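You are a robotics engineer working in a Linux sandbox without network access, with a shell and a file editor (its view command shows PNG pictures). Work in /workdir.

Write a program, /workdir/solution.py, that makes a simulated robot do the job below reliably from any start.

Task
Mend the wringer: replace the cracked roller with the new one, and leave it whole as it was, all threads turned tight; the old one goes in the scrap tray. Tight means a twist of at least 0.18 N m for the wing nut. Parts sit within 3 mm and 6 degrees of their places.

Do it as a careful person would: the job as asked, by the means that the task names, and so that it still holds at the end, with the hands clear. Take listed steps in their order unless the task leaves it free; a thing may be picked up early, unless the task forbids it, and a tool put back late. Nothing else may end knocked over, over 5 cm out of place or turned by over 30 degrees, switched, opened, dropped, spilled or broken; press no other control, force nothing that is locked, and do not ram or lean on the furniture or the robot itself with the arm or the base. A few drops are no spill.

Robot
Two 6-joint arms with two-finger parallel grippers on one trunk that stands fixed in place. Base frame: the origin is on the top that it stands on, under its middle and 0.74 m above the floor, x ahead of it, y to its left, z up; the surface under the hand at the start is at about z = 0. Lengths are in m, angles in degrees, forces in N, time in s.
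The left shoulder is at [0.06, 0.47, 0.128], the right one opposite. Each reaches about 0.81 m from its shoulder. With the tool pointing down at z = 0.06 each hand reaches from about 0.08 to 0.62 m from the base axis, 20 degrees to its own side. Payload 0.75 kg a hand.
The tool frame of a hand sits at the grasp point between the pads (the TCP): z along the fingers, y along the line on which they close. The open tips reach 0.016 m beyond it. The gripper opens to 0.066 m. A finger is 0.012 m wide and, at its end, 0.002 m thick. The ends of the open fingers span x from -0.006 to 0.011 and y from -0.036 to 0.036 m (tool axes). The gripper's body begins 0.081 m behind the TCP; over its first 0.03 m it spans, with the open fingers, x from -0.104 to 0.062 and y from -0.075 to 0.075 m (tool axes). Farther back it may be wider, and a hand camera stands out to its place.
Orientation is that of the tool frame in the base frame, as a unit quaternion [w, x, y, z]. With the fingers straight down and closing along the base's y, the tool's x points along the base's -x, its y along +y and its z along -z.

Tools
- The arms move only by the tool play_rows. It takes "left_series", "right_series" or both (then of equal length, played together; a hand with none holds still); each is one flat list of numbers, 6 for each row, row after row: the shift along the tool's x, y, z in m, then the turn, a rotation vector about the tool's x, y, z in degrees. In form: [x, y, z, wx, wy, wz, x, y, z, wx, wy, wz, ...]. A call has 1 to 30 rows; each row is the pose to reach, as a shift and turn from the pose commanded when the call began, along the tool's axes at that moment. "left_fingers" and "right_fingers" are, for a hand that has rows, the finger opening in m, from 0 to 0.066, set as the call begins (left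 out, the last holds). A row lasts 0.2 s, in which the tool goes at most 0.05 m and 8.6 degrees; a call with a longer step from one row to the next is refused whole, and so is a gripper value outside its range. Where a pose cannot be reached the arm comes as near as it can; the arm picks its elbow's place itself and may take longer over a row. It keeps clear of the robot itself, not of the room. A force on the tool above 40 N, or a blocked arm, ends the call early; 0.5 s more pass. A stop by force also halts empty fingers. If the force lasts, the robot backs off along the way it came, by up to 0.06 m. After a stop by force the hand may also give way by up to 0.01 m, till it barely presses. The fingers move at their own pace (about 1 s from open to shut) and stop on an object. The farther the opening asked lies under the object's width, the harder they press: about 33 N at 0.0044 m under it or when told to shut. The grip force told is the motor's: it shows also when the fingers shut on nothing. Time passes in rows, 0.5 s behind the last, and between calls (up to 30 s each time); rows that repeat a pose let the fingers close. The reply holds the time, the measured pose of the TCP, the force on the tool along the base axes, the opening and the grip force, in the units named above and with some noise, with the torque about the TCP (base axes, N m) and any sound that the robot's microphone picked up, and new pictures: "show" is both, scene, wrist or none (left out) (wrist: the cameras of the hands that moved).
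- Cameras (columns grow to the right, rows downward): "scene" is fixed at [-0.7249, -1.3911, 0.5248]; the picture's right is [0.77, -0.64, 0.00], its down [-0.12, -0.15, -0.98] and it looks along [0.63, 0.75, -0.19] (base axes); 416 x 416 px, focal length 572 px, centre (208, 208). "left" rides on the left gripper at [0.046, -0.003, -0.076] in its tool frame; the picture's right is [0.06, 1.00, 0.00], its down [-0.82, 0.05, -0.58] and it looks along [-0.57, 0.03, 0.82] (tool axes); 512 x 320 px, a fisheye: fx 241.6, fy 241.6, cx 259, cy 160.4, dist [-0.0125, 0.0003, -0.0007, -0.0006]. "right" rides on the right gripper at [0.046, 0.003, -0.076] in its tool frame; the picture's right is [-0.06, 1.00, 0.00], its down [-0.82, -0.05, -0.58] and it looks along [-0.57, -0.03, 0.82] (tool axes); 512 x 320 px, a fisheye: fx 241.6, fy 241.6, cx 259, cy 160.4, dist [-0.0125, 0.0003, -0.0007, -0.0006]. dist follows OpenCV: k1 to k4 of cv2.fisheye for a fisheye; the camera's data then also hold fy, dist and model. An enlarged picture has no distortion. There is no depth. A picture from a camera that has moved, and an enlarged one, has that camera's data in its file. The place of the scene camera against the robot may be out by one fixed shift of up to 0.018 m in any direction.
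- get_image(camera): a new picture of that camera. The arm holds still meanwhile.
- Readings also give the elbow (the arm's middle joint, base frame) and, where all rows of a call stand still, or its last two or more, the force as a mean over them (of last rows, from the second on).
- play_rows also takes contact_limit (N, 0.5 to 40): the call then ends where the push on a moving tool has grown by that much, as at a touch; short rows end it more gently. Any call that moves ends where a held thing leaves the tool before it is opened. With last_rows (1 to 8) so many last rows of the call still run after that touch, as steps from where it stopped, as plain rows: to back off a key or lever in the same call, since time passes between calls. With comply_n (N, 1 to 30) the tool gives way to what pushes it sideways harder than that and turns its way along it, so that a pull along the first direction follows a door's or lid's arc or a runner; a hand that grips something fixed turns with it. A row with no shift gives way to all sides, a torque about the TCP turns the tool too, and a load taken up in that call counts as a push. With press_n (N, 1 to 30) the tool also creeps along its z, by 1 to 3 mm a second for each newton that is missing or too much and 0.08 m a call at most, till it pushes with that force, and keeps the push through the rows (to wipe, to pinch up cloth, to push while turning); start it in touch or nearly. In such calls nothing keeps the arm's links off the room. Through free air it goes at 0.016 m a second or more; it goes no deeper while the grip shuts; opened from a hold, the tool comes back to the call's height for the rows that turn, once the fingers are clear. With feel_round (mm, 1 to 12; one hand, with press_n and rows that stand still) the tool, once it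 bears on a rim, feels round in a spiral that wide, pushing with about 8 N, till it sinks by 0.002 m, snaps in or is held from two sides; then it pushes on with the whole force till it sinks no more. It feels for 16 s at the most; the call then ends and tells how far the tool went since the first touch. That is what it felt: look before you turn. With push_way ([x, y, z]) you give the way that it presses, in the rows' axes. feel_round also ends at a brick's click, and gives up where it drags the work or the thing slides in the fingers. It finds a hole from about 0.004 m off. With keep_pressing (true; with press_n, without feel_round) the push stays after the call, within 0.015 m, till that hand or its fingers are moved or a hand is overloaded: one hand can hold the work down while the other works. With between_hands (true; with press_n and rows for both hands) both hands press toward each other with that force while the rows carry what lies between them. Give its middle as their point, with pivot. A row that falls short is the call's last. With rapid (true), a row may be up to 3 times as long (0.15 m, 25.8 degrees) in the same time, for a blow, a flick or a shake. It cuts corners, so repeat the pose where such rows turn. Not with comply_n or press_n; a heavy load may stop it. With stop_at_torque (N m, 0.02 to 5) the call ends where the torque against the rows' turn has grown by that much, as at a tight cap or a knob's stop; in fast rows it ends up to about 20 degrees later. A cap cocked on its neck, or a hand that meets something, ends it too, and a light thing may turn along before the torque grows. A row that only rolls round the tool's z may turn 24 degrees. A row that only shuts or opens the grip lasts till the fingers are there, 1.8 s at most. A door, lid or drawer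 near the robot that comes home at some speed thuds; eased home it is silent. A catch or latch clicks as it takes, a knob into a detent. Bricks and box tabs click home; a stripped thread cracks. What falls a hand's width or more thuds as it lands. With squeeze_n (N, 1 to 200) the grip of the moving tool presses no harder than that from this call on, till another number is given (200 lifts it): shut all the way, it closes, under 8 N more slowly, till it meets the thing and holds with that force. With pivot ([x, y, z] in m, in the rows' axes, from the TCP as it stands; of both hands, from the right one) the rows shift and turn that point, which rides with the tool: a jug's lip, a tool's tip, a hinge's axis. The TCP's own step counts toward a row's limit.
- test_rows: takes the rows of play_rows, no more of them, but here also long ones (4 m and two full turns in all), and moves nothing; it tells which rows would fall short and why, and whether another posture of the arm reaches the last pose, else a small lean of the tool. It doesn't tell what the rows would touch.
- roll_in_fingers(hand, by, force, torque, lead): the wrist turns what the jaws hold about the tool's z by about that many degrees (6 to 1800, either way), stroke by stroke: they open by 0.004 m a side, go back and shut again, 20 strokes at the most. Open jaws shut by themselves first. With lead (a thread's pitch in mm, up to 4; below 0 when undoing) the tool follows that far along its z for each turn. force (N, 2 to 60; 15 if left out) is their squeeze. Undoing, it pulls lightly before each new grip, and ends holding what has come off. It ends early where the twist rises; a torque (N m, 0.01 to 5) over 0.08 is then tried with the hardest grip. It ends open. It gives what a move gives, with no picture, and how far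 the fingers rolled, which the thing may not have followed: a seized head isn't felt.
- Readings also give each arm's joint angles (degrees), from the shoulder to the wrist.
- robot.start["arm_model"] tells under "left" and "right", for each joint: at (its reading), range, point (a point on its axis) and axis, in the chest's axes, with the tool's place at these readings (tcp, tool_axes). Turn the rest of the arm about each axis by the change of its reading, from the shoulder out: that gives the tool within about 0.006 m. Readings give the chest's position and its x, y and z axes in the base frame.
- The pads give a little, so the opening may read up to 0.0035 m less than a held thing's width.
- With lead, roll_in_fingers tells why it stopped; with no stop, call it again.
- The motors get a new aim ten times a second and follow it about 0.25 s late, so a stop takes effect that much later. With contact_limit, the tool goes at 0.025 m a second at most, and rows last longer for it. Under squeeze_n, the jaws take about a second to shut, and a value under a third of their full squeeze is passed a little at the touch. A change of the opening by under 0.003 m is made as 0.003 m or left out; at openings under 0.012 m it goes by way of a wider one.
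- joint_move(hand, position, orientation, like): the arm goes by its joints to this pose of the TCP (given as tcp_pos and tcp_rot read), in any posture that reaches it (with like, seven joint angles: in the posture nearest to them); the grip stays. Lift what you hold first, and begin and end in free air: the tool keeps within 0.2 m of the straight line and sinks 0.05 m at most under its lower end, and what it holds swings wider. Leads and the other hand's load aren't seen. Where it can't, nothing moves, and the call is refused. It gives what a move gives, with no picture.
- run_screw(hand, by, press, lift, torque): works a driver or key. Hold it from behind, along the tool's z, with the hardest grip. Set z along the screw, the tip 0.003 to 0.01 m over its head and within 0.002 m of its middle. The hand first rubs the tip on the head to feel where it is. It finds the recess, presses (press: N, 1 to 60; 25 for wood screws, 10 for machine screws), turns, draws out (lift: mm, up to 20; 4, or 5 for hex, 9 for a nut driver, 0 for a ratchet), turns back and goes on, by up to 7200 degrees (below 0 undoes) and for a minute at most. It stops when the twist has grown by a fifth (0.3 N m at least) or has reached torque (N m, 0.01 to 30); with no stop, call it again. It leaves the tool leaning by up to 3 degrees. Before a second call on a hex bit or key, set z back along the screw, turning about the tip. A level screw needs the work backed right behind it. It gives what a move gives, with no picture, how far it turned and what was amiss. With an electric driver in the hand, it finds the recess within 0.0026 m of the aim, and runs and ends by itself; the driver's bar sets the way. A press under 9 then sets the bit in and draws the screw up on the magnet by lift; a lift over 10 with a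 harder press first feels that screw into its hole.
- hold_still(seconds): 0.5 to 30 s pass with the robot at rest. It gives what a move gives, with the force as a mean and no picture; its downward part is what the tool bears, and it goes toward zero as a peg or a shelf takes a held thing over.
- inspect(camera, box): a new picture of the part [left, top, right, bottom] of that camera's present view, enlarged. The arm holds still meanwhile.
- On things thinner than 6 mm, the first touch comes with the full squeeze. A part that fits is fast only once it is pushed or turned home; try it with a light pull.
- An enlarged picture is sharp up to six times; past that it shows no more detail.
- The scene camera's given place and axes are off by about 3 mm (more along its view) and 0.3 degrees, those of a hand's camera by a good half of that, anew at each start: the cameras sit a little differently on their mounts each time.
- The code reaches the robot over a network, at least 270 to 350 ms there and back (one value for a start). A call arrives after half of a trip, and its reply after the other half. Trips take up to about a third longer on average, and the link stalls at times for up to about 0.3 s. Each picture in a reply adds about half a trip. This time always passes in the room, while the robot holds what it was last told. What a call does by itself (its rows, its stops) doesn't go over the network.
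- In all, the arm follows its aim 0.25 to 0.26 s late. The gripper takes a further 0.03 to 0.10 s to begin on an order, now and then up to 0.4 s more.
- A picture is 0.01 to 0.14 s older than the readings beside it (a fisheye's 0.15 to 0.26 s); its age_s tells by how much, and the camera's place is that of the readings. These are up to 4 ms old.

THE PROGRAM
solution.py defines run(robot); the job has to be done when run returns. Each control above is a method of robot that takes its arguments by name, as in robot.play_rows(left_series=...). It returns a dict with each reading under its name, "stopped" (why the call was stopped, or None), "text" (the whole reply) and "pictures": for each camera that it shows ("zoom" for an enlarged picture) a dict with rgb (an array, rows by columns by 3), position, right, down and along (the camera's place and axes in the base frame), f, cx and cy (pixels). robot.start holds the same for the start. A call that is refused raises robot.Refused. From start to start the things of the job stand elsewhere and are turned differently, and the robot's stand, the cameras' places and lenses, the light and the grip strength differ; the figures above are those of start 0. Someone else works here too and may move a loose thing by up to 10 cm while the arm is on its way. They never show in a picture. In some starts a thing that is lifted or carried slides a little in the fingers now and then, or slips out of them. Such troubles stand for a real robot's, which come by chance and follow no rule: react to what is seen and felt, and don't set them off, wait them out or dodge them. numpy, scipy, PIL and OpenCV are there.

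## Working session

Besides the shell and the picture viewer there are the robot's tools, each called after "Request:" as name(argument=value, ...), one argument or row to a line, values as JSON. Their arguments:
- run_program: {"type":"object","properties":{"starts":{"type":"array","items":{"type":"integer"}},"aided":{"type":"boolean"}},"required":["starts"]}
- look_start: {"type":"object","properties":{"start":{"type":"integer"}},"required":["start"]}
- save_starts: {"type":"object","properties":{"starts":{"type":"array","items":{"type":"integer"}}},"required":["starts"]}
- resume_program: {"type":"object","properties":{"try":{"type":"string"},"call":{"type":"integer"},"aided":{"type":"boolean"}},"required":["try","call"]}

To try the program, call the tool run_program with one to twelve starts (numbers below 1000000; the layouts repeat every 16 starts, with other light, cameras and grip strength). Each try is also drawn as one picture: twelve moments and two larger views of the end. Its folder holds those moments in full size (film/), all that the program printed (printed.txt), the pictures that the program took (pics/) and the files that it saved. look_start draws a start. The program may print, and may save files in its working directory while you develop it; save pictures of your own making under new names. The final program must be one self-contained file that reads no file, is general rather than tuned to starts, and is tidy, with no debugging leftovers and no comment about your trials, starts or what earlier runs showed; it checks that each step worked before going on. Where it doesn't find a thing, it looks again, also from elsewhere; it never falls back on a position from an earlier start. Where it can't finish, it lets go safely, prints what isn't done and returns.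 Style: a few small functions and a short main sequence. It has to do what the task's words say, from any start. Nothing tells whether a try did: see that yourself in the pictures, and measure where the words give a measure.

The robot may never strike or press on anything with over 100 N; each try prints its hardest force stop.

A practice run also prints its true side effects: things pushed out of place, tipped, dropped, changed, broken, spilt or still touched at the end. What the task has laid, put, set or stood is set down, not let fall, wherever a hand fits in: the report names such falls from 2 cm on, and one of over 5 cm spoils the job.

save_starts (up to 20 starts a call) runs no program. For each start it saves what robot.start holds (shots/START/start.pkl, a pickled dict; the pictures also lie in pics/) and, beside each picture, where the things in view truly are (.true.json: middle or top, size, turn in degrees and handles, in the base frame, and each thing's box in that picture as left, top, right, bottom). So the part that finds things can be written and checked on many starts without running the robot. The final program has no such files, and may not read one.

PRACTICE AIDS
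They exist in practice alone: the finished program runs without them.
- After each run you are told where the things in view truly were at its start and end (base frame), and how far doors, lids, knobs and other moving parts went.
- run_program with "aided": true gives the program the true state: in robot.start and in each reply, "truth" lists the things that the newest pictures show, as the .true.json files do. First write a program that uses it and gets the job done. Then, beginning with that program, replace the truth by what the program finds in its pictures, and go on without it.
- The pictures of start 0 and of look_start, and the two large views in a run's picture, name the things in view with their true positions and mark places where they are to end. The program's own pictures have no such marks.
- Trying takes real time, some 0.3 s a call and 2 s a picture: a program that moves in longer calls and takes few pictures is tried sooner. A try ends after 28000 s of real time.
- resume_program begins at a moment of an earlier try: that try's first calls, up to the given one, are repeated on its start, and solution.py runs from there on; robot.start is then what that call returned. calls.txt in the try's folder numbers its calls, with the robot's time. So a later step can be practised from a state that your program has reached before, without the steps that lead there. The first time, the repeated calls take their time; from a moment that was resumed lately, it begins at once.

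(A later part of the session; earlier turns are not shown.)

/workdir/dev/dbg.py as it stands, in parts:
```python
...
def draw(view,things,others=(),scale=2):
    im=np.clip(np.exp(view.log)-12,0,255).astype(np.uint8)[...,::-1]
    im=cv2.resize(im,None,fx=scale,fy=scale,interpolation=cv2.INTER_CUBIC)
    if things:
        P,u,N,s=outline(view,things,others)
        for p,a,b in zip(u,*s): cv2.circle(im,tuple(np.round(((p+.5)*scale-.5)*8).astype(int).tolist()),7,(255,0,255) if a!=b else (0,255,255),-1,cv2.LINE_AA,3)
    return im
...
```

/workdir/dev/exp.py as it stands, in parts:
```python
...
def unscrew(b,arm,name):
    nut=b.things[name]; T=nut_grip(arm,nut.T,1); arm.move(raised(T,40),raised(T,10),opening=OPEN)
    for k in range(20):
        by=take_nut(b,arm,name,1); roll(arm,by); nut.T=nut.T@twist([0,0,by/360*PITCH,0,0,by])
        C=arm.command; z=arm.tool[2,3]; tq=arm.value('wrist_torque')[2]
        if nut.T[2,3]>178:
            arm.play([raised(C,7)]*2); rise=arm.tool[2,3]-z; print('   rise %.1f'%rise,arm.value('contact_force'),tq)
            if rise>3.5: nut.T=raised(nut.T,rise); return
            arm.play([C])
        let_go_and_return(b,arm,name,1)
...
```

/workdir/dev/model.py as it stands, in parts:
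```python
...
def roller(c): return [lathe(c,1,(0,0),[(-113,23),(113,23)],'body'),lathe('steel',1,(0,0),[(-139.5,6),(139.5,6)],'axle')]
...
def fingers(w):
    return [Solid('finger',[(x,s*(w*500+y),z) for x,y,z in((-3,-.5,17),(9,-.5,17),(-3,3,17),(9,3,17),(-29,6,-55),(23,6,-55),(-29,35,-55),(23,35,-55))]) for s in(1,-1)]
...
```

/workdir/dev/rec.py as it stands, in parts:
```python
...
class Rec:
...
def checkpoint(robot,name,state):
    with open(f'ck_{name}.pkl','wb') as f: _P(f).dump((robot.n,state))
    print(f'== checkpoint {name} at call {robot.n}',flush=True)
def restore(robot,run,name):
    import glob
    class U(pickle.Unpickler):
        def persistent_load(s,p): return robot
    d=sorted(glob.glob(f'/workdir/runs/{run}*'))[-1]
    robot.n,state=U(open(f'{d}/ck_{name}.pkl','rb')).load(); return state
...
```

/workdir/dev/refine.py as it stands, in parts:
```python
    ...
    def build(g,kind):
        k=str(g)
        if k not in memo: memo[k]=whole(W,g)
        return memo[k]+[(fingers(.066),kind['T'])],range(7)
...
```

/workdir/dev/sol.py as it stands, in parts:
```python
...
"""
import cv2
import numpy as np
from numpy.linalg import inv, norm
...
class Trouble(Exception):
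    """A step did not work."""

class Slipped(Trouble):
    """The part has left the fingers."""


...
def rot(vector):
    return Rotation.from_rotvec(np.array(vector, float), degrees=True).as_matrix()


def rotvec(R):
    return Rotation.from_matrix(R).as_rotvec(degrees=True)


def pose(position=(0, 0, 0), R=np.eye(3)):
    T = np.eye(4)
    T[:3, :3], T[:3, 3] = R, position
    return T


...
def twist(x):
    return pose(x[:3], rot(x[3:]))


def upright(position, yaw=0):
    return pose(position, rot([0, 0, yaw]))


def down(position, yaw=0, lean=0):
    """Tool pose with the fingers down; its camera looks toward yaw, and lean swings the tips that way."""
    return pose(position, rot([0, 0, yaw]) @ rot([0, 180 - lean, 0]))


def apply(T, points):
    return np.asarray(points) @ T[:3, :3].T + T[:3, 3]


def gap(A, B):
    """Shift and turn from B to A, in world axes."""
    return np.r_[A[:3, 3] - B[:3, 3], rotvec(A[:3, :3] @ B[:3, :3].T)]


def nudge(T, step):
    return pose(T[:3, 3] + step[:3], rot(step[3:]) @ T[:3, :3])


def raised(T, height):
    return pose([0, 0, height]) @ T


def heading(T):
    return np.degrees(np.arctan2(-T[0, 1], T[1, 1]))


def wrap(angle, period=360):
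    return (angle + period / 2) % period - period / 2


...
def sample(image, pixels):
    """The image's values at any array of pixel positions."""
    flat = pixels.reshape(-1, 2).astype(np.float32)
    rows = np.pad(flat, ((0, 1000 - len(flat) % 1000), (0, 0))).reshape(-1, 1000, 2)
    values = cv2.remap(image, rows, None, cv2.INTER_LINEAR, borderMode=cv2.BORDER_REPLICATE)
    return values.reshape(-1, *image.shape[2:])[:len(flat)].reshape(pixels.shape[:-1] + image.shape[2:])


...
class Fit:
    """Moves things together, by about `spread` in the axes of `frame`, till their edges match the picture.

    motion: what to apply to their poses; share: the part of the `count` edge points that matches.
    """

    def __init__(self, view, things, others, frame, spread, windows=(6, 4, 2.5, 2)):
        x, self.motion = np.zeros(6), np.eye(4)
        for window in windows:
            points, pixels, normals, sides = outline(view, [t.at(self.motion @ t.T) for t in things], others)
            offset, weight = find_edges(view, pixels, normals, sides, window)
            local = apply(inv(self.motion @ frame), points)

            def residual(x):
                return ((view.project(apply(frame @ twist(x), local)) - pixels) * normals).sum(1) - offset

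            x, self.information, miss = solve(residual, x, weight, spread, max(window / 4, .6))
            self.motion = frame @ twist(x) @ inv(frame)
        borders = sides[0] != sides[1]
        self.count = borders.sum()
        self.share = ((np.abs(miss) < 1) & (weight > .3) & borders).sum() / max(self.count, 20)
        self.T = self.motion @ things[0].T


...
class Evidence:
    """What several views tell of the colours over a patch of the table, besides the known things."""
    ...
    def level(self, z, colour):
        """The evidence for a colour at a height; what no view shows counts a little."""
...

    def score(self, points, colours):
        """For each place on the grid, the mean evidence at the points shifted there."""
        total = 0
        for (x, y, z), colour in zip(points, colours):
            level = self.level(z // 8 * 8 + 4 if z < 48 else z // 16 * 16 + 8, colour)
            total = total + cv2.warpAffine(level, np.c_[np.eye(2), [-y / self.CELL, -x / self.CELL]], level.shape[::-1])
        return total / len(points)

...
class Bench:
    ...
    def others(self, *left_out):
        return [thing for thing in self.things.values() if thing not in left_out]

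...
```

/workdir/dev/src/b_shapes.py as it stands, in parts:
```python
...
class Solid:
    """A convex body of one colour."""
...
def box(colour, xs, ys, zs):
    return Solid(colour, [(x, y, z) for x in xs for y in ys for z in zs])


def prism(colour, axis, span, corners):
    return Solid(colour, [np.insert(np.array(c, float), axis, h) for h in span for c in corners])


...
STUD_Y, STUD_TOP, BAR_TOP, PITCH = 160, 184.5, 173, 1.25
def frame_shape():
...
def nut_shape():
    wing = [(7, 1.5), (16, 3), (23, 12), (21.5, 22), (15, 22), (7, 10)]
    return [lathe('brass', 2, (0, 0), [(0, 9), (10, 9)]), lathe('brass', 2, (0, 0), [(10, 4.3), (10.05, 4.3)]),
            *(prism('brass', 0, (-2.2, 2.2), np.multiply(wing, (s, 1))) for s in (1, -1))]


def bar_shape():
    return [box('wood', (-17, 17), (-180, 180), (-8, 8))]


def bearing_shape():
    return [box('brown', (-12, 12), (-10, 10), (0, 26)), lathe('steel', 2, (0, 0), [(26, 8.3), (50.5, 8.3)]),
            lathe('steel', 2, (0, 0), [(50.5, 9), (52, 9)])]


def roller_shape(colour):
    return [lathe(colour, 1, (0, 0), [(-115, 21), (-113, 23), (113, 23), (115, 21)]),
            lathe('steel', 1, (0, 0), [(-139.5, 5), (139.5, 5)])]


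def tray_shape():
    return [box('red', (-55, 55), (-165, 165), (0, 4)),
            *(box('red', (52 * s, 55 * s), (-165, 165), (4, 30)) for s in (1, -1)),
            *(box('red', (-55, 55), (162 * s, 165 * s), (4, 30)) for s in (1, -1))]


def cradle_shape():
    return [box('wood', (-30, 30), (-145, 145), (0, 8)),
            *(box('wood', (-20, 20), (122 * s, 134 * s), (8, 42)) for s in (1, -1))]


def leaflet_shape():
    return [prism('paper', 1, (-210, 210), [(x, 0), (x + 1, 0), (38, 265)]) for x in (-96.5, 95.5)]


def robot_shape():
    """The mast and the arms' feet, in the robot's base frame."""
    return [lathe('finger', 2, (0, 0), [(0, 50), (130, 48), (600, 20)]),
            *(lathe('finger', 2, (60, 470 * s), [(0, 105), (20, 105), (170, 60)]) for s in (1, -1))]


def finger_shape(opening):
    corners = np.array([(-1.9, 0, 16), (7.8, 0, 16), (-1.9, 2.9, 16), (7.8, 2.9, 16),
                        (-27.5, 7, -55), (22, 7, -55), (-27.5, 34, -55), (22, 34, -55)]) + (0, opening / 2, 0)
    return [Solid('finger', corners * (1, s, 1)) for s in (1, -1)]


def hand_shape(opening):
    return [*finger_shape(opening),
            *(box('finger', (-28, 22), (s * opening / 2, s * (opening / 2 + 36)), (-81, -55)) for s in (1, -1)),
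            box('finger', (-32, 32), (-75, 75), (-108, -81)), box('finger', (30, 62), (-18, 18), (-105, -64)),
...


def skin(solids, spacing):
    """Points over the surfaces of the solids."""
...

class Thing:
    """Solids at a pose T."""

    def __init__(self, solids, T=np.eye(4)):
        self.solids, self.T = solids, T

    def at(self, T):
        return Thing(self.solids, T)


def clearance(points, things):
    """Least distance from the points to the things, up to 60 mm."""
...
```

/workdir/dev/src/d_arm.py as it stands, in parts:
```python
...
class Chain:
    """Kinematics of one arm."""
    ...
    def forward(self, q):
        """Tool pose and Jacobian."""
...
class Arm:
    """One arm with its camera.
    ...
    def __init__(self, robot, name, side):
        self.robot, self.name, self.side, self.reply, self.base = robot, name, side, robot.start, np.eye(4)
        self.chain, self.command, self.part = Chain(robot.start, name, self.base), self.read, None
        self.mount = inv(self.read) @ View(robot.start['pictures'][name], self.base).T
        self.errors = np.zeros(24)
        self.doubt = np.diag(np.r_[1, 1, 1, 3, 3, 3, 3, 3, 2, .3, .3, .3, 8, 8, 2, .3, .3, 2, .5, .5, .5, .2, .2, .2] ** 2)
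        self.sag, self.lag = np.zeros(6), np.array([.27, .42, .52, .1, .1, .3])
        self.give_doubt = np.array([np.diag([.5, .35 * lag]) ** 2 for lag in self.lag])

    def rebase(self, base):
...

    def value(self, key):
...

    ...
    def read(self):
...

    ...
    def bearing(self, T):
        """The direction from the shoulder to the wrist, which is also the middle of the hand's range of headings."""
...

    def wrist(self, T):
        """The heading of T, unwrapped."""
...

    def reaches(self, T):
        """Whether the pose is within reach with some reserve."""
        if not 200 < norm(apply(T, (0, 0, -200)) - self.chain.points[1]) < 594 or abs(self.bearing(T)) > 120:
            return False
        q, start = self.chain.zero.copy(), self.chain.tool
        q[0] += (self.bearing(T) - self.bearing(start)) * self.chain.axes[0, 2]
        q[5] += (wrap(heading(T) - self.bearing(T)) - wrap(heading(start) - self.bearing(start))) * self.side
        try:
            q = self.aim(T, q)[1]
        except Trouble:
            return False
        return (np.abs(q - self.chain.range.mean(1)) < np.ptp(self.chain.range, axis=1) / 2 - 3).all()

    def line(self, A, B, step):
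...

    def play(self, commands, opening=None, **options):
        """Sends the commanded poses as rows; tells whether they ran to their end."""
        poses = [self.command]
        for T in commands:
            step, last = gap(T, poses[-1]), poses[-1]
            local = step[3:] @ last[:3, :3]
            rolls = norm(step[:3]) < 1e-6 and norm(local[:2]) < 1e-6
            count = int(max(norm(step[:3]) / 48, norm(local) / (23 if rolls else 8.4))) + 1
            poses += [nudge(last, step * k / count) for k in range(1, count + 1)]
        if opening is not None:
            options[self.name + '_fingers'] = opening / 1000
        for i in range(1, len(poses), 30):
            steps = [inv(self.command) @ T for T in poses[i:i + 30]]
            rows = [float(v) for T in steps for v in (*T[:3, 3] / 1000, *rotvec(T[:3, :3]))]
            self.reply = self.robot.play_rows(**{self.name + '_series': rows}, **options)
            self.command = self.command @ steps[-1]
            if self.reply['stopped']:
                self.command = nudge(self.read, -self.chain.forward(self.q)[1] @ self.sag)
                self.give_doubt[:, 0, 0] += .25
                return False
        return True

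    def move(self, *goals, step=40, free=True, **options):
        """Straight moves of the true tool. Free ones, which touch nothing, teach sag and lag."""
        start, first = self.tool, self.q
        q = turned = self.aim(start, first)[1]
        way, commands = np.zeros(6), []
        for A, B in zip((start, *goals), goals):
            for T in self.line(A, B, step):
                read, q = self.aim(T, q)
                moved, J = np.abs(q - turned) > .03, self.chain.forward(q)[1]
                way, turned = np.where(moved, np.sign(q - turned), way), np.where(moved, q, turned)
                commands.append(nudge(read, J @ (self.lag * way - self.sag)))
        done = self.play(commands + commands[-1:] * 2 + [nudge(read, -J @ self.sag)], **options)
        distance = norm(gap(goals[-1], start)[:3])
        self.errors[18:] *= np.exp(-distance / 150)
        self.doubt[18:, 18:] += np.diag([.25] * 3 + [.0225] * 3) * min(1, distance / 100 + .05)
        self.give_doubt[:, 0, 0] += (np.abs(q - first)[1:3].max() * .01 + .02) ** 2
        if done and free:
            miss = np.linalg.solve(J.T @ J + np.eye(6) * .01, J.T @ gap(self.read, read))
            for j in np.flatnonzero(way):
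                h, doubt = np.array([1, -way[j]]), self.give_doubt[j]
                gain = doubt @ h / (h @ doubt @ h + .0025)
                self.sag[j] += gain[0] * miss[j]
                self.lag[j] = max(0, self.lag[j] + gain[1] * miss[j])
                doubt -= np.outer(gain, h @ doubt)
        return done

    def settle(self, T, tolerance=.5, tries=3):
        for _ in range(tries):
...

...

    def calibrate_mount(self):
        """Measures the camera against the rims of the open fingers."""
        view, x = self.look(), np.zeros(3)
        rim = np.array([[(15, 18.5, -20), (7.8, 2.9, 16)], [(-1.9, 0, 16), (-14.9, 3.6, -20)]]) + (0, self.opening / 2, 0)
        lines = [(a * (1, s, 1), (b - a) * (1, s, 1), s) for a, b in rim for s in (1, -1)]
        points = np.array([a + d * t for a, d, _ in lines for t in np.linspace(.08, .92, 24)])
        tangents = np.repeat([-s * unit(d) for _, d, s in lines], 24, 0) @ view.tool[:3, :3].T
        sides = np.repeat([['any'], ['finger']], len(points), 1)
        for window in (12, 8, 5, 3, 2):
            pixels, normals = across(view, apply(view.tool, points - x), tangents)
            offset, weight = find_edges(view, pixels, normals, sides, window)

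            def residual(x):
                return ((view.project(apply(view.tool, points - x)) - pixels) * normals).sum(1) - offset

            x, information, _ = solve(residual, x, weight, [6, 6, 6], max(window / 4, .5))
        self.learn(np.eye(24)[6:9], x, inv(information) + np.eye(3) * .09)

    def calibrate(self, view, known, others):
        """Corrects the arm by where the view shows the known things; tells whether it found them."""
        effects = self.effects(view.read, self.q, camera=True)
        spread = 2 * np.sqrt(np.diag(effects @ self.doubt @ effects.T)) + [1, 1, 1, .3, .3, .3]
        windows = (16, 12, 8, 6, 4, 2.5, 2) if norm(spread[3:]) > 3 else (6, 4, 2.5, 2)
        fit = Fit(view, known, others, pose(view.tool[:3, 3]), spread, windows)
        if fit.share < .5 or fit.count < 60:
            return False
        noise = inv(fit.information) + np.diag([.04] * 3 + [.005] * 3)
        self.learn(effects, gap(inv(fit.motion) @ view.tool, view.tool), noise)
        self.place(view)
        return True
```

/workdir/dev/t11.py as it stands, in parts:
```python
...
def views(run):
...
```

View /workdir/dev/m.png

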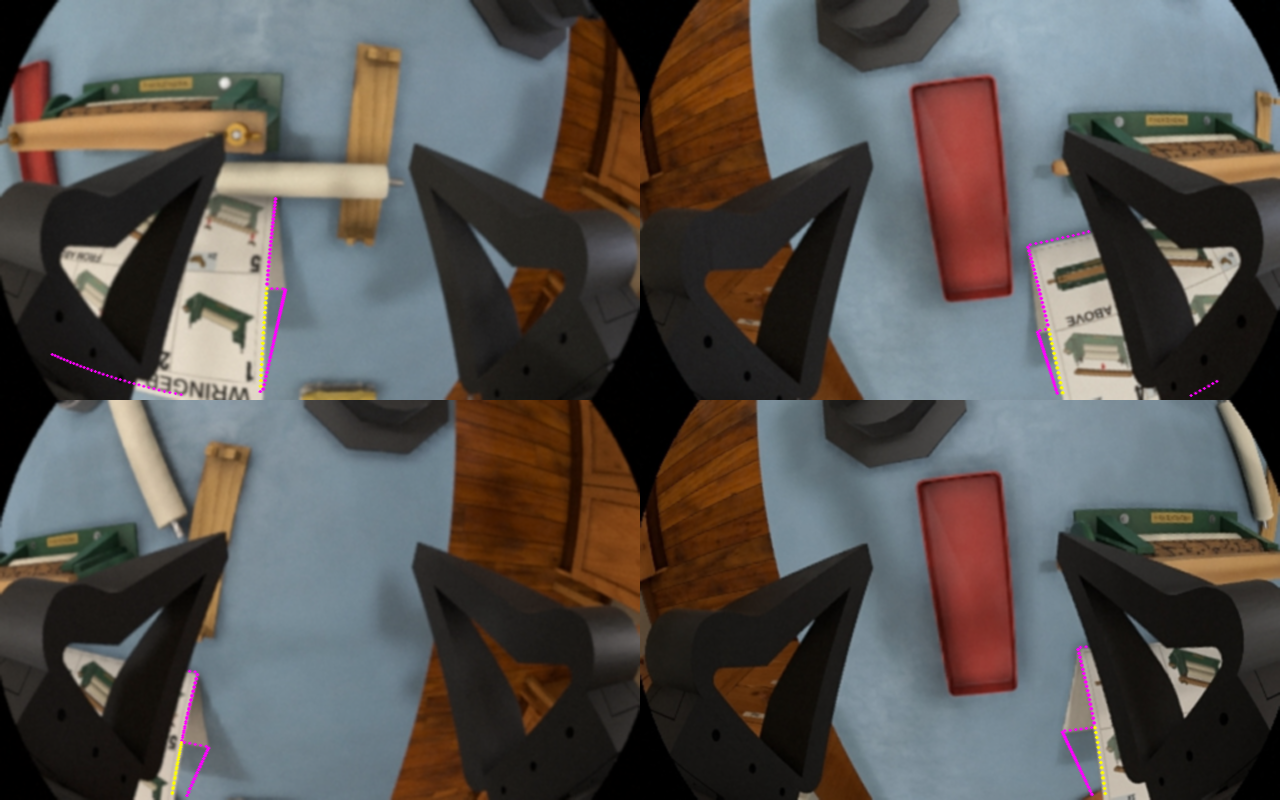

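```bash
cd /workdir/dev; python3 - <<'E'
from t11 import *
D=[views('/workdir/runs/017_start'+s) for s in('5','7','14')]
for xr in(30,45,55,65,80,96):
  for z in(265,):
    sh=[prism('paper',1,(-210,210),[(-96.5,0),(-95.5,0),(xr,z)]),box('paper',(-95,96.5),(-210,210),(0,1))]; out=[]
    for b,V in D:
        t=b.things['leaflet']; t.solids=sh
        out+=[Fit(v,[t],b.others(t),t.T,[2,2,1,.1,.1,.5],(3,2)).share for v in V]
    print(xr,z,np.mean(out).round(3),np.round(out,1))
E
```

```text
30 265 0.698 [0.4 0.9 0.  0.8 0.5 0.7 0.9 0.6 0.8 0.9 0.7 0.2 0.9 0.9 0.6 0.8 0.7 0.8 0.7 0.6 0.9 0.9 0.6 0.9]
45 265 0.767 [0.7 0.9 0.  0.8 0.7 0.9 0.8 0.9 0.9 0.9 0.9 0.3 0.9 0.9 0.9 0.6 0.7 0.9 0.8 0.6 0.9 0.9 0.6 0.8]
55 265 0.782 [0.8 0.9 0.  0.8 0.8 0.9 0.8 0.8 0.9 0.9 1.  0.3 0.9 0.9 0.9 0.6 0.7 0.9 0.8 0.6 0.9 0.9 0.9 0.8]
65 265 0.755 [0.8 0.9 0.  0.8 0.8 0.9 0.8 0.7 0.9 0.9 1.  0.3 0.9 0.9 0.7 0.6 0.7 0.9 0.9 0.5 0.9 0.9 0.7 0.7]
80 265 0.672 [0.8 0.9 0.  0.7 0.6 0.6 0.8 0.5 0.9 0.8 0.8 0.3 0.9 0.9 0.6 0.6 0.6 0.7 0.7 0.5 0.9 0.9 0.5 0.6]
96 265 0.621 [0.5 0.9 0.  0.6 0.5 0.6 0.7 0.5 0.8 0.7 0.7 0.3 0.9 0.8 0.6 0.6 0.5 0.7 0.6 0.6 0.9 0.9 0.6 0.5]
```

```bash
cd /workdir/dev
python3 - <<'E'
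p='src/b_shapes.py'; s=open(p).read()
s=s.replace("""    return [prism('paper', 1, (-210, 210), [(x, 0), (x + 1, 0), (38, 265)]) for x in (-96.5, 95.5)]""",
"""    return [prism('paper', 1, (-210, 210), [(-96.5, 0), (-95.5, 0), (56, 265)]), box('paper', (-95, 96.5), (-210, 210), (0, 1))]""")
s=s.replace('''class Thing:
    """Solids at a pose T."""
''','''@lru_cache
def hand_points(opening):
    return np.vstack([skin(finger_shape(opening), 7), skin(hand_shape(opening)[2:], 14)])


class Thing:
    """Solids at a pose T."""
''')
open(p,'w').write(s)
p='src/a_geometry.py'; s=open(p).read()
s=s.replace("import cv2\n","from functools import lru_cache\nfrom itertools import product\n\nimport cv2\n")
s=s.replace('''class Slipped(Trouble):
    """The part has left the fingers."""
''','''class Lost(Trouble):
    """A part is not where it was."""
''')
s=s.replace('''def heading(T):''','''def backed(T, distance):
    return T @ pose([0, 0, -distance])


def heading(T):''')
open(p,'w').write(s)
p='src/d_arm.py'; s=open(p).read()
s=s.replace("self.chain, self.command, self.part = Chain(robot.start, name, self.base), self.read, None",
"self.chain, self.command = Chain(robot.start, name, self.base), self.read\n        self.part, self.hold = None, None")
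s=s.replace('''            if self.reply['stopped']:
                self.command = nudge(self.read, -self.chain.forward(self.q)[1] @ self.sag)
                self.give_doubt[:, 0, 0] += .25
                return False
        return True
''','''            if self.reply['stopped']:
                print('   STOP', self.reply['stopped'])  # DEV
                self.command = self.slack()
                break
        done = not self.reply['stopped']
        if self.part:
            self.part.T = self.tool @ self.hold
            self.feel()
        return done

    def slack(self):
        """The command under which the hand stays where it is without pressing."""
        return nudge(self.read, -self.chain.forward(self.q)[1] @ self.sag)

    def feel(self):
        """Makes sure that the part is still between the fingers."""
        if self.opening < self.part.width - 4:
            self.reply = self.robot.hold_still(seconds=1)
            if self.opening < 2:
                part = self.part
                self.load(None)
                raise Lost(f'the {part.name} has slipped out of the fingers')

    def load(self, part):
        """Notes what the hand now holds."""
        self.part, self.hold = part, part and inv(self.tool) @ part.T
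        self.give_doubt[:, 0, 0] += .1
''')
s=s.replace('''                commands.append(nudge(read, J @ (self.lag * way - self.sag)))
        done = self.play(commands + commands[-1:] * 2 + [nudge(read, -J @ self.sag)], **options)
''','''                commands.append(nudge(read, J @ (self.lag * way - self.sag)))
            commands += commands[-1:] * 2
        if not self.play(commands + [nudge(read, -J @ self.sag)], **options):
            raise Trouble(f"the {self.name} hand was stopped: {self.reply['stopped']}")
''')
s=s.replace("        if done and free:\n","        if free:\n")
s=s.replace('''                doubt -= np.outer(gain, h @ doubt)
        return done
''','''                doubt -= np.outer(gain, h @ doubt)
''')
s=s.replace('''    def calibrate_mount(self):''','''    def calibrate_mount(self):''')
s=s.replace("        windows = (16, 12, 8, 6, 4, 2.5, 2) if norm(spread[3:]) > 3 else (6, 4, 2.5, 2)\n        fit = Fit(view, known, others, pose(view.tool[:3, 3]), spread, windows)\n",
"        fit = Fit(view, known, others, pose(view.tool[:3, 3]), spread, 16 if norm(spread[3:]) > 3 else 6)\n        print('   cal', self.name, gap(inv(fit.motion) @ view.tool, view.tool), '%.2f %d' % (fit.share, fit.count))  # DEV\n")
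open(p,'w').write(s)
p='src/c_vision.py'; s=open(p).read()
s=s.replace("frame, spread, windows=(6, 4, 2.5, 2)):","frame, spread, reach):")
s=s.replace("        for window in windows:\n            points, pixels, normals, sides = outline","        for window in (w for w in (16, 12, 8, 6, 4, 2.5, 2) if w <= reach):\n            points, pixels, normals, sides = outline")
s=s.replace("    motion: what to apply to their poses;","    Edges are sought within `reach` pixels. motion: what to apply to the poses;")
open(p,'w').write(s)
E
cat > build.py <<'E'
import glob
s=''.join(open(f).read().rstrip()+'\n\n\n' for f in sorted(glob.glob('/workdir/dev/src/*.py'))).rstrip()+'\n'
open('/workdir/dev/sol.py','w').write(s)
open('/workdir/dev/final.py','w').write(''.join(l for l in s.splitlines(True) if not l.rstrip().endswith('# DEV')))
E
cat > src/e_bench.py <<'E'
# ---------------------------------------------------------------- the bench

class Part(Thing):
    """A part of the wringer: its seat, how deep it sits there, and where and how wide the fingers take it."""
    leans, shifts, rolls, turns, long = (0,), (0,), (0,), (0,), False

    def __init__(self, name, solids, seat, depth, point, width):
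        super().__init__(solids, pose(seat))
        self.name, self.seat, self.depth, self.point, self.width = name, self.T, depth, point, width
        self.points = skin(solids, 8)
        self.rests = [pose([0, 0, -self.points[:, 2].min()])]

    def grips(self):
        """Tool poses in the part's frame, each with how awkward it is."""
        return [(abs(lean) / 10 + abs(shift) / 8, upright((0, shift, self.point[1]), turn) @ down((self.point[0], 0, 0), 0, lean))
                for turn, lean, shift in product((90, -90), self.leans, self.shifts)]

    def alike(self, T):
        """The poses that come to the same as T."""
        return [T @ pose(R=rot([0, 0, turn]) @ rot([0, roll, 0])) for roll in self.rolls for turn in self.turns]

    def seated(self):
        return any((np.abs(gap(self.T, T)) < (2.5, 3, 2, 3, 3, 5)).all() for T in self.alike(self.seat))


class Nut(Part):
    def __init__(self, name, side):
        super().__init__(name, nut_shape(), (0, STUD_Y * side, BAR_TOP), STUD_TOP - BAR_TOP, (1, 19.3), 16.3)


class Bar(Part):
    leans, long = (0, 10, -10, 20, -20), True

    def __init__(self, name):
        super().__init__(name, bar_shape(), (0, 0, BAR_TOP - 8), STUD_TOP - BAR_TOP + 16, (2.5, 11), 33.3)


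class Bearing(Part):
    def __init__(self, name, side):
        super().__init__(name, bearing_shape(), (0, 131.5 * side, 104), 23.5, (2.5, 47), 16.4)


class Roller(Part):
    leans, shifts, long = (0, 10, -10, 20, -20), (0, 12, -12, 24, -24), True
    rolls, turns = (0, 10, -10, 20, -20, 30, -30), (0, 180)

    def __init__(self, name, colour):
        super().__init__(name, roller_shape(colour), (0, 0, 102), 30.5, (1, 3), 43.4)


class Bench:
    """The arms, and what is known of the things on the table."""

    def __init__(self, robot):
        self.arms = [Arm(robot, 'left', 1), Arm(robot, 'right', -1)]
        self.body, self.frame, self.tray = Thing(robot_shape()), Thing(frame_shape()), Thing(tray_shape())
        self.nuts = [Nut(f'{arm.name} wing nut', arm.side) for arm in self.arms]
        self.bearings = [Bearing(f'{arm.name} bearing', arm.side) for arm in self.arms]
        self.bar, self.old, self.new = Bar('pressure bar'), Roller('cracked roller', 'cracked'), Roller('new roller', 'cream')
        self.things = [self.body, self.frame, *self.nuts, *self.bearings, self.bar, self.old]
        self.bare = None

    def other(self, arm):
        return self.arms[arm is self.arms[0]]

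    def others(self, *left_out):
        return [thing for thing in self.things if thing not in left_out]

    def around(self, arm, *left_out):
        """What an arm sees and has to avoid."""
        return [*self.others(*left_out), Thing(hand_shape(self.other(arm).opening), self.other(arm).tool)]

    def look(self, arm):
        """A picture, which also calibrates the arm where it shows the wringer."""
        view = arm.look()
        arm.calibrate(view, [self.frame], self.around(arm, self.frame))
        if arm.part:
            arm.part.T = arm.tool @ arm.hold
        return view

    def refit(self, arm, view, thing, spread, turns=(0,), frame=None):
        """Moves the thing to where the view shows it; tells whether it is there."""
        frame = thing.T if frame is None else frame
        fit = max((Fit(view, [thing.at(thing.T @ upright((0, 0, 0), turn))], self.around(arm, thing), frame, spread, 12)
                   for turn in turns), key=lambda fit: fit.share)
        print('   fit', getattr(thing, 'name', ''), gap(fit.T, thing.T), '%.2f %d' % (fit.share, fit.count))  # DEV
        DEV.fit(self, arm, view, thing, fit)  # DEV
        if fit.share > .45:
            thing.T = fit.T
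        return fit.share > .45

    def search(self, thing, rests, views, centre=(50, 0), reach=(340, 640)):
        """Moves the thing to where the views show it on a patch of the table; tells whether it is there."""
        others, best = self.others(thing), 0
        for T in Evidence(views, others, centre, reach).best(thing.at(np.eye(4)), rests, 6):
            fits = [Fit(view, [thing.at(T)], others, pose(T[:3, 3]), [8, 8, 3, 1, 1, 6], 8) for view in views]
            scores = [fit.count * (fit.share - .45) for fit in fits]
            if sum(scores) > best:
                best, thing.T = sum(scores), fits[np.argmax(scores)].T
        print('   search', best, thing.T[:3, 3], heading(thing.T))  # DEV
        return best > 0
E
cat > src/f_moves.py <<'E'
# ---------------------------------------------------------------- planning

OVERVIEWS = [(300, 170), (210, 110), (260, 380)]
OPEN, APPROACH = 66, 45


def overview(arm, number):
    x, y = OVERVIEWS[number]
    return arm.base @ down((x, y * arm.side, 300), 0, -12)


def travel(bench, arm, goal, **options):
    """Moves the hand, and what it holds, along the lowest clear way."""
    start, around = arm.tool, bench.around(arm, arm.part)
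    points = hand_points(round(arm.opening) if arm.part else OPEN)
    if arm.part:
        points = np.vstack([points, apply(arm.hold, arm.part.points)])

    def clear(T):
        swept = apply(T, points)
        return 170 < arm.stretch(T) < 600 and swept[:, 2].min() > 12 and clearance(swept, around) > 10

    def ways():
        for height in range(0, 301, 15):
            A, B = (raised(T, max(0, height - T[2, 3])) for T in (start, goal))
            if clear(A) and clear(B):
                yield height, [A, B]
                for turn, y in product((0, .5, 1), (0, 150 * arm.side, 300 * arm.side)):
                    between = arm.line(A, B, 10)
                    via = pose((-120, y, max(A[2, 3], B[2, 3])), between[int(turn * (len(between) - 1))][:3, :3])
                    yield height + 50 + (norm(gap(via, A)[:3]) + norm(gap(via, B)[:3])) / 20, [A, via, B]

    if (np.abs(gap(goal, start))[[0, 1, 3, 4, 5]] < (8, 8, 3, 3, 5)).all():
        return arm.move(goal, step=15, **options)
    for _, way in sorted(ways(), key=lambda way: way[0]):
        if all(clear(T) for A, B in zip(way, way[1:]) for T in arm.line(A, B, 15)):
            print('   travel', arm.name, [T[:3, 3].round().tolist() for T in way])  # DEV
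            stops = [B for A, B in zip([start, *way], [*way, goal]) if norm(gap(A, B)) > .01]
            return arm.move(*stops, step=20 if arm.part else 35, **options)
    raise Trouble(f'the {arm.name} hand has no clear way')


def retire(bench, arm):
    if np.abs(gap(arm.tool, overview(arm, 2))).max() > 25:
        travel(bench, arm, overview(arm, 2))


def workable(bench, arm, part, T, grip, margin):
    """Whether the open hand gets at the part with this grip when that is at T."""
    tool, lift = T @ grip, 15 + part.depth * (T[2, 3] > 90)
    if not all(arm.stretch(P) < 594 for P in (tool, raised(tool, lift), backed(tool, APPROACH))):
        return False
    hand = apply(tool, hand_points(OPEN))
    return (hand[:, 2].min() > 1.5 and clearance(hand, bench.others(part)) > margin
            and arm.reaches(tool) and arm.reaches(raised(tool, lift)))


def plan(bench, part, goals):
    """The easiest arm and grip to bring the part to one of the goals, or None. A round part is turned to suit."""
    options = [(cost + arm.stretch(part.T @ grip) / 300 + abs(wrap(heading(part.seat @ grip) - arm.bearing(part.seat @ grip))) / 200, arm, grip)
               for arm in bench.arms for cost, grip in part.grips()]
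    for margin in (12, 7, 3):
        for _, arm, grip in sorted(options, key=lambda option: option[0]):
            start = next((T for T in part.alike(part.T) if workable(bench, arm, part, T, grip, margin)), None)
            if start is not None and any(workable(bench, arm, part, T, grip, margin) for T in goals(arm)):
                part.T = start
                return arm, grip


def parking(bench, part):
    """Goals on bare table, clear of all else, the nearest first."""
    spots = [upright((x, y, 0), yaw) @ part.rests[0] for x in range(-220, 200, 20) for y in range(-500, 500, 20)
             for yaw in ((0, 30, -30, 90, -90) if part.long else (0,))]
    spots.sort(key=lambda T: norm(gap(T, part.seat)[[0, 1, 5]]))

    def free(T):
        points = apply(T, part.points)
        return (bench.bare.at(points, 'table').min() > .5 and clearance(points, bench.others(part)) > 40
                and (part is bench.new or clearance(points, [bench.new]) > 55))

    return lambda arm: (T for T in spots if arm.stretch(T @ down((0, 0, 20))) < 540 and free(T))


# ---------------------------------------------------------------- handling

def survey(bench, numbers=(0, 1, 2)):
    views = []
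    for arm in bench.arms:
        for number in numbers:
            travel(bench, arm, overview(arm, number), opening=OPEN)
            views.append(bench.look(arm))
    return views


def find_again(bench, part):
    """Looks for a part that has been moved or has fallen: close by, and then all over the table."""
    for numbers in ((0, 1, 2), (1, 0, 2)):
        if bench.search(part, part.rests, survey(bench, numbers)):
            return
    raise Trouble(f'the {part.name} is nowhere to be seen')


def measure(bench, arm):
    """Finds how the part sits in the fingers, or for a long part over the wringer, how the other hand sees it there."""
    part, view = arm.part, bench.look(arm)
    if not part.long:
        view = arm.look(zoom=[176, 50, 336, 210])
    seen = bench.refit(arm, view, part, [3, .7, 2, .7, 4, .5 if part.long else 8], (0,) if part.long else (0, 15, -15), view.tool)
    arm.hold = inv(arm.tool) @ part.T
    return seen


def watch(bench, arm):
    """Has the other hand look at the end of a long part over the wringer."""
    helper, part = bench.other(arm), arm.part
    post = down((-15, 215 * helper.side, part.seat[2, 3] + 100 if part is bench.bar else 235), 0, 6)
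    if np.abs(gap(helper.tool, post)).max() > 15:
        travel(bench, helper, post)
    seen = bench.refit(helper, bench.look(helper), part, [2, 4, 1.5, 1.5, .2, .7], frame=pose(part.T[:3, 3]))
    arm.hold = inv(arm.tool) @ part.T
    return seen


def shut_on(arm, part, T):
    """Goes in to the tool pose T and shuts the fingers on the part."""
    arm.move(backed(T, 6), step=10)
    arm.move(T, step=4)
    arm.settle(T, .8, 2)
    error = gap(arm.tool, T)  # DEV
    arm.grip(0)
    print('   shut', part.name, error, arm.opening, arm.value('contact_force'))  # DEV
    if abs(arm.opening - part.width) > 3.5:
        arm.grip(OPEN)
        arm.move(backed(arm.tool, APPROACH), step=10)
        raise Lost(f'the fingers did not get the {part.name}')
    arm.load(part)
    arm.hold[1, 3] = 0


def lift(bench, arm):
    part, start = arm.part, arm.tool
    height = 15 + part.depth * (part.T[2, 3] > 90)
    arm.move(raised(start, height / 2), step=5, free=False)
    arm.move(raised(start, height), step=5)
    measure(bench, arm)


def fetch(bench, part, goals):
    """Picks the part up so that it can go to one of the goals."""
    for _ in range(3):
        choice = plan(bench, part, goals)
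        if choice is None:
            raise Trouble(f'no hand can move the {part.name}')
        arm, grip = choice
        print('  plan', part.name, arm.name, grip[:3, 3], rotvec(grip[:3, :3]), rotvec(part.T[:3, :3]))  # DEV
        retire(bench, bench.other(arm))
        travel(bench, arm, backed(part.T @ grip, APPROACH), opening=OPEN)
        expected, view = part.T, bench.look(arm)
        if part.T[2, 3] < 90 and not bench.refit(arm, view, part, [4, 4, 2, 1.5 * part.long + .2, .2, 6]):
            raise Lost(f'the {part.name} is not where it was')
        if norm(gap(part.T, expected)[:3]) < 8:
            shut_on(arm, part, part.T @ grip)
            lift(bench, arm)
            return arm
    raise Lost(f'the {part.name} keeps moving')


def lower(arm, T, start, firmness):
    """Lowers the hand step by step from a height over T till it meets something; tells how far over T that is."""
    height, force = start, None
    while height > -9:
        arm.move(raised(T, height), step=3, free=False)
        force = arm.value('contact_force')[2] if force is None else force
        above = gap(arm.tool, T)[2]
        print('   lower %.1f' % height, gap(arm.tool, raised(T, height))[:3], arm.value('contact_force'))  # DEV
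        if above - height + (arm.value('contact_force')[2] - force) / 2 > firmness:
            break
        height -= 1.5 if height < 4 else 3
    return above


def set_down(bench, arm, goals):
    """Brings the held part to rest at one of the goals."""
    part = arm.part
    goal = next((T for margin in (12, 7, 3) for T in goals(arm) if workable(bench, arm, part, T, inv(arm.hold), margin)), None)
    if goal is None:
        raise Trouble(f'the {arm.name} hand has nowhere to put the {part.name}')
    fitted = goal[2, 3] > 90
    entrance = part.depth + part.seat[2, 3] - goal[2, 3] if fitted else 0
    travel(bench, arm, raised(goal, entrance + 14) @ inv(arm.hold))
    for height in (entrance + 14, entrance + 7):
        if not (watch if fitted and part.long else measure)(bench, arm):
            raise Trouble(f'the {part.name} cannot be made out in the hand')
        arm.settle(raised(goal, entrance + 7) @ inv(arm.hold), .4)
        if not fitted:
            break
    above = lower(arm, goal @ inv(arm.hold), entrance + 3, 6 if fitted and entrance > 10 else 3.5)
    print('  set down', part.name, above, gap(part.T, goal))  # DEV
    if fitted and part.long:
        watch(bench, arm)
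    if fitted and not (np.abs(gap(part.T, goal)) < (3, 3.5, 2.2, 3, 3, 6)).all():
        print('  off by', gap(part.T, goal))  # DEV
        arm.move(raised(goal, entrance + 14) @ inv(arm.hold), step=5, free=False)
        raise Trouble(f'the {part.name} did not go home')
    return goal


def let_go(bench, arm):
    arm.play([arm.slack()])
    arm.load(None)
    arm.grip(OPEN)
    arm.move(backed(arm.tool, APPROACH), step=10)


def release(bench, arm):
    """Lets go of the part and makes sure that it stays."""
    part = arm.part
    let_go(bench, arm)
    view = bench.look(arm)
    if part.T[2, 3] < 90 and not bench.refit(arm, view, part, [4, 4, 1, .3, .3, 8]):
        raise Lost(f'the {part.name} did not stay where it was put')


def bring(bench, part, goals, finish=release):
    """Takes the part to one of the goals, trying again after a mishap."""
    for attempt in range(8):
        try:
            arm = next((arm for arm in bench.arms if arm.part is part), None) or fetch(bench, part, goals)
            set_down(bench, arm, goals)
            return finish(bench, arm)
        except Lost as trouble:
            print(trouble)
            DEV.trouble(bench, trouble)  # DEV
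            find_again(bench, part)
        except Trouble as trouble:
            print(trouble)
            DEV.trouble(bench, trouble)  # DEV
    raise Trouble(f'the {part.name} could not be moved')
E
cat > src/g_job.py <<'E'
# ---------------------------------------------------------------- wing nuts

UNDO, DO_UP = 1, -1
THREAD_START = 180.7


def nut_grip(arm, nut, way):
    """The grip on the hub that leaves the longest stroke that way."""
    middle = arm.bearing(down(nut.T[:3, 3])) - 75 * way
    yaw = middle + wrap(heading(nut.T) + 90 - middle, 180)
    return upright(nut.T[:3, 3] + (0, 0, nut.point[1]), yaw) @ down((nut.point[0], 0, 0))


def take_nut(bench, arm, nut, way):
    """Grips the nut on its stud."""
    height = nut.T[2, 3]
    bench.refit(arm, bench.look(arm), nut, [1.5, 1.5, .3, .3, .3, 20], (0, 25, -25))
    nut.T = upright((*nut.T[:2, 3], height), heading(nut.T))
    T = nut_grip(arm, nut, way)
    arm.move(T, step=8)
    arm.settle(T, .8, 2)
    error = gap(arm.tool, T)[:3]  # DEV
    arm.grip(0)
    print('  take', nut.name, '%.1f' % height, round(heading(nut.T)), error, arm.opening)  # DEV
    nut.T = upright((*nut.seat[:2, 3], height), heading(nut.T))
    return abs(arm.opening - nut.width) < 3.5


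def stroke(arm, nut, way):
    """Turns the gripped nut by up to half a turn; tells whether it went all the way without coming tight."""
    start, before, T = arm.command, arm.wrist(arm.tool), nut.T
    angle = min(180, 165 - way * (before - arm.bearing(arm.tool)))
    rows = [start @ twist([0, 0, 0, 0, 0, -way * a]) for a in np.linspace(0, angle, 9 if way == UNDO else 13)[1:]]
    done = arm.play(rows) if way == UNDO else arm.play(rows, stop_at_torque=.25)
    turned = arm.wrist(arm.tool) - before
    nut.T = T @ twist([0, 0, turned / 360 * PITCH, 0, 0, turned])
    print('   stroke %.0f' % turned, arm.value('wrist_torque'), arm.value('contact_force'))  # DEV
    return done


def comes_off(arm):
    """Pulls lightly on the gripped nut."""
    start, height = arm.command, arm.tool[2, 3]
    for pull, rise in ((9, 1.2), (15, 6)):
        arm.play([raised(start, pull)] * 2)
        print('   pull', pull, '%.1f' % (arm.tool[2, 3] - height), arm.value('contact_force'))  # DEV
        if arm.tool[2, 3] - height < rise:
            arm.play([start])
            return False
    return True


def wind_back(arm, nut, way):
    """Opens the fingers and turns the hand back over the nut for the next stroke."""
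    arm.grip(60)
    start, angle = raised(arm.command, 10), arm.wrist(nut_grip(arm, nut, way)) - arm.wrist(arm.tool)
    arm.play([start @ twist([0, 0, 0, 0, 0, -a]) for a in (0, angle / 2, angle)])


def unscrew(bench, nut):
    arm = bench.arms[bench.nuts.index(nut)]
    travel(bench, arm, raised(nut_grip(arm, nut, UNDO), 30), opening=60)
    for _ in range(30):
        if take_nut(bench, arm, nut, UNDO):
            stroke(arm, nut, UNDO)
            hold = inv(arm.tool) @ nut.T
            if nut.T[2, 3] > THREAD_START - 1.5 and comes_off(arm):
                nut.T = arm.tool @ hold
                arm.load(nut)
                return bring(bench, nut, parking(bench, nut), release) if lift_off(bench, arm) else None
        wind_back(arm, nut, UNDO)
    raise Trouble(f'the {nut.name} does not come off')


def lift_off(bench, arm):
    arm.move(raised(arm.tool, 12), step=5)
    measure(bench, arm)
    return True


def start_thread(bench, arm):
    """Gives the nut that rests on its stud a first half turn, and makes sure that the thread has taken it."""
    nut = arm.part
    arm.play([raised(arm.slack(), -2)])
    stroke(arm, nut, DO_UP)
    if comes_off(arm):
        raise Trouble(f'the thread did not take the {nut.name}')
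    arm.load(None)
    nut.T = upright((*nut.seat[:2, 3], THREAD_START - PITCH / 2), heading(nut.T))


def screw_on(bench, nut):
    arm = bench.arms[bench.nuts.index(nut)]

    def on_stud(hand):
        T = raised(nut.seat, THREAD_START - BAR_TOP)
        return [T @ upright((0, 0, 0), arm.bearing(T @ down((0, 0, 0))) + 60 + turn) for turn in (90, -90) if hand is arm
                if abs(wrap(heading(inv(arm.hold)) + turn)) < 90] if arm.part else [T @ upright((0, 0, 0), yaw) for yaw in (0, 90) if hand is arm]

    bring(bench, nut, on_stud, start_thread)
    stops = 0
    for _ in range(30):
        wind_back(arm, nut, DO_UP)
        if take_nut(bench, arm, nut, DO_UP):
            stops = 0 if stroke(arm, nut, DO_UP) else stops + 1
            if stops == 2 and nut.T[2, 3] < BAR_TOP + 2:
                nut.T[2, 3] = BAR_TOP
                return let_go(bench, arm)
    raise Trouble(f'the {nut.name} does not come tight')


# ---------------------------------------------------------------- the job

def find_wringer(bench):
    """Looks for the wringer, and makes its frame the world's."""
    whole = Thing([Solid(s.colour, apply(t.T, s.points)) for t in (bench.frame, bench.bar, bench.old) for s in t.solids])
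    for number in range(len(OVERVIEWS)):
        fits = []
        for arm in bench.arms:
            arm.move(overview(arm, number), opening=OPEN)
            view = arm.look()
            fits += [Fit(view, [whole.at(T)], [], pose(view.tool[:3, 3]), [15, 15, 8, 4, 4, 6], 16)
                     for T in Evidence([view], [bench.body], (350, 0), (330, 600)).best(whole, [np.eye(4)], 4)]
        fit = max(fits, key=lambda fit: fit.count * (fit.share - .4), default=None)
        print('wringer', [(round(f.share, 2), f.count, round(heading(f.T))) for f in fits])  # DEV
        if fit and fit.share > .65 and fit.count > 300:
            bench.body.T = inv(upright((*fit.T[:2, 3], 0), heading(fit.T)))
            for arm in bench.arms:
                arm.rebase(bench.body.T)
            return
    raise Trouble('the wringer is nowhere to be seen')


def get_ready(bench):
    """Calibrates the arms on the wringer and finds the loose things."""
    for arm in bench.arms:
        arm.calibrate_mount()
    find_wringer(bench)
    for arm in bench.arms:
        arm.move(overview(arm, 2))
    for arm in bench.arms:
        y, known, seen = STUD_Y * arm.side, [bench.frame, bench.bar, bench.old], 0
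        for T in (overview(arm, 0), down((-40, y, 270)), down((0, y, 235), -90 * arm.side), down((0, y, 235), 180), down((0, y, 235))):
            arm.move(T)
            seen += arm.calibrate(arm.look(), known, bench.around(arm, *known))
        retire(bench, arm)
        if seen < 3:
            raise Trouble(f'the {arm.name} camera does not make out the wringer')
    views = survey(bench)
    for thing in (Thing(leaflet_shape()), bench.tray, Thing(cradle_shape()), bench.new):
        rests = getattr(thing, 'rests', [np.eye(4)])
        if bench.search(thing, rests, views) or bench.search(thing, rests, views + survey(bench)):
            bench.things.append(thing)
    if bench.tray not in bench.things or bench.new not in bench.things:
        raise Trouble('the scrap tray or the new roller is nowhere to be seen')
    bench.bare = Evidence(views, [bench.body], (0, 0), (420, 700))
    bench.bare.level(0, 'table')  # DEV
    bench.bare.maps = []  # DEV


def put_aside(bench, part):
    bring(bench, part, parking(bench, part))


def put_in(bench, part):
    bring(bench, part, lambda arm: part.alike(part.seat))


def scrap(bench, roller):
    bring(bench, roller, lambda arm: roller.alike(bench.tray.T @ pose([0, 0, 27])))


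def steps(bench):
    return [('finding the things', get_ready),
            *((f'taking off the {nut.name}', unscrew, nut) for nut in bench.nuts),
            *((f'taking out the {part.name}', put_aside, part) for part in (bench.bar, *bench.bearings)),
            ('scrapping the cracked roller', scrap, bench.old),
            *((f'putting in the {part.name}', put_in, part) for part in (bench.new, *bench.bearings, bench.bar)),
            *((f'screwing on the {nut.name}', screw_on, nut) for nut in bench.nuts)]


def run(robot):
    bench = Bench(robot)
    todo = steps(bench)
    while todo:
        name, action, *arguments = todo[0]
        action(bench, *arguments)
        print('done:', todo.pop(0)[0])
    for arm in bench.arms:
        retire(bench, arm)
E
python3 - <<'E'
p='src/d_arm.py'; s=open(p).read()
s=s.replace('''    def reaches(self, T):
        """Whether the pose is within reach with some reserve."""
        if not 200 < norm(apply(T, (0, 0, -200)) - self.chain.points[1]) < 594 or abs(self.bearing(T)) > 120:
''','''    def stretch(self, T):
        return norm(apply(T, (0, 0, -200)) - self.chain.points[1])

    def reaches(self, T):
        """Whether the pose is within reach with some reserve."""
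        if not 200 < self.stretch(T) < 594 or abs(self.bearing(T)) > 120:
''')
open(p,'w').write(s)
p='src/c_vision.py'; s=open(p).read()
s=s.replace('''    def score(self, points, colours):''','''    def at(self, points, colour):
        """The evidence for a colour on the table under the points."""
        return sample(self.level(0, colour), (points[:, 1::-1] - (self.ys[0], self.xs[0])) / self.CELL)

    def score(self, points, colours):''')
open(p,'w').write(s)
E
cat >> dbg.py <<'E'
class Dev:
    robot=None; nfit=0
    def fit(s,b,arm,view,thing,fit):
        if s.robot and (fit.share<.6 or not 'nut' in getattr(thing,'name','') or arm.part):
            cv2.imwrite(f'fit_{s.robot.n:04d}.jpg',draw(view,[thing.at(fit.T)],b.around(arm,thing),1.5))
    def trouble(s,b,t):
        print('!! at call',s.robot and s.robot.n,flush=True)
sol.DEV=DEV=Dev()
def drive(robot,resume=None,upto=99,then=None):
    """runs the steps with checkpoints; resume=(run,k)"""
    DEV.robot=robot=Rec(robot); k=0; t=time.time()
    if resume:
        k=resume[1]; b=restore(robot,resume[0],str(k))
        for a in b.arms: a.reply=robot.start
    else: b=Bench(robot)
    out=open('summary.txt','w')
    import contextlib,sys,traceback
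    with open('detail.txt','w',buffering=1) as f, contextlib.redirect_stdout(f):
        try:
            for name,action,*args in steps(b)[k:upto]:
                print('##',k,name); action(b,*args); k+=1; checkpoint(robot,str(k),b)
            if then: then(b)
            for arm in b.arms: retire(b,arm)
        except Exception: traceback.print_exc(file=f)
    L=open('detail.txt').read().splitlines()
    print('reached step',k,'calls',robot.n,'real %.0f s'%(time.time()-t),'cpu %.0f'%time.process_time())
    for l in [l for l in L if l and l[0] not in ' #=' and not l.startswith('wringer')][-12:]: print(l[:160])
E
cat > ../solution.py <<'E'
import sys; sys.path.insert(0,'/workdir/dev')
from dbg import *
def run(robot):
    drive(robot,upto=1)
E
python3 build.py && python3 -c "import dbg"
```

```text
(no output)
```

Request:
run_program(
  starts=[5],
)

```text
start 5: the program ran to its end; ended at 116 s after 54 calls; force stops 0; side effects: none; picture: runs/018_start5/film.png
truly, at the start (base frame, m): new roller middle [0.396, 0.15, 0.028], turned -86.0 degrees; pressure bar middle [0.31, -0.06, 0.165], turned -90.0 degrees; sprung bearing middle [0.31, 0.071, 0.13], turned -90.0 degrees; sprung bearing middle [0.31, -0.192, 0.13], turned -90.0 degrees; wing nut middle [0.31, 0.1, 0.184], turned -90.0 degrees; wing nut middle [0.31, -0.22, 0.184], turned -90.0 degrees; cracked roller middle [0.31, -0.06, 0.102], turned -90.0 degrees; scrap top [0.36, -0.39, 0.004], turned -90.0 degrees; wringer handwheel middle [0.31, -0.09, 0.057], turned to 0.0 degrees (shut 0.0, open 360.0); wringer leaflet middle [0.53, -0.088, 0.133], turned -85.0 degrees; roller cradle middle [0.35, 0.24, 0.021], turned 0.0 degrees; scrap tray middle [0.36, -0.39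, 0.015], turned -90.0 degrees
truly, at the end (base frame, m): new roller middle [0.396, 0.15, 0.028], turned -86.0 degrees; pressure bar middle [0.31, -0.06, 0.165], turned -90.0 degrees; sprung bearing middle [0.31, 0.071, 0.13], turned -90.0 degrees; sprung bearing middle [0.31, -0.192, 0.13], turned -90.0 degrees; wing nut middle [0.31, 0.1, 0.184], turned -90.0 degrees; wing nut middle [0.31, -0.22, 0.184], turned -90.0 degrees; cracked roller middle [0.31, -0.06, 0.102], turned -90.0 degrees; scrap top [0.36, -0.39, 0.004], turned -90.0 degrees; scrap tray middle [0.36, -0.39, 0.015], turned -90.0 degrees; roller cradle middle [0.35, 0.24, 0.021], turned 0.0 degrees; wringer handwheel middle [0.31, -0.09, 0.057], turned to 0.0 degrees (shut 0.0, open 360.0)
truly, parts that move: wringer handwheel turns from 0 (shut) to 360 (open) degrees: 0 at the start, 0 to 0 on the way, 0 at the end
reached step 1 calls 54 real 122 s cpu 37
```

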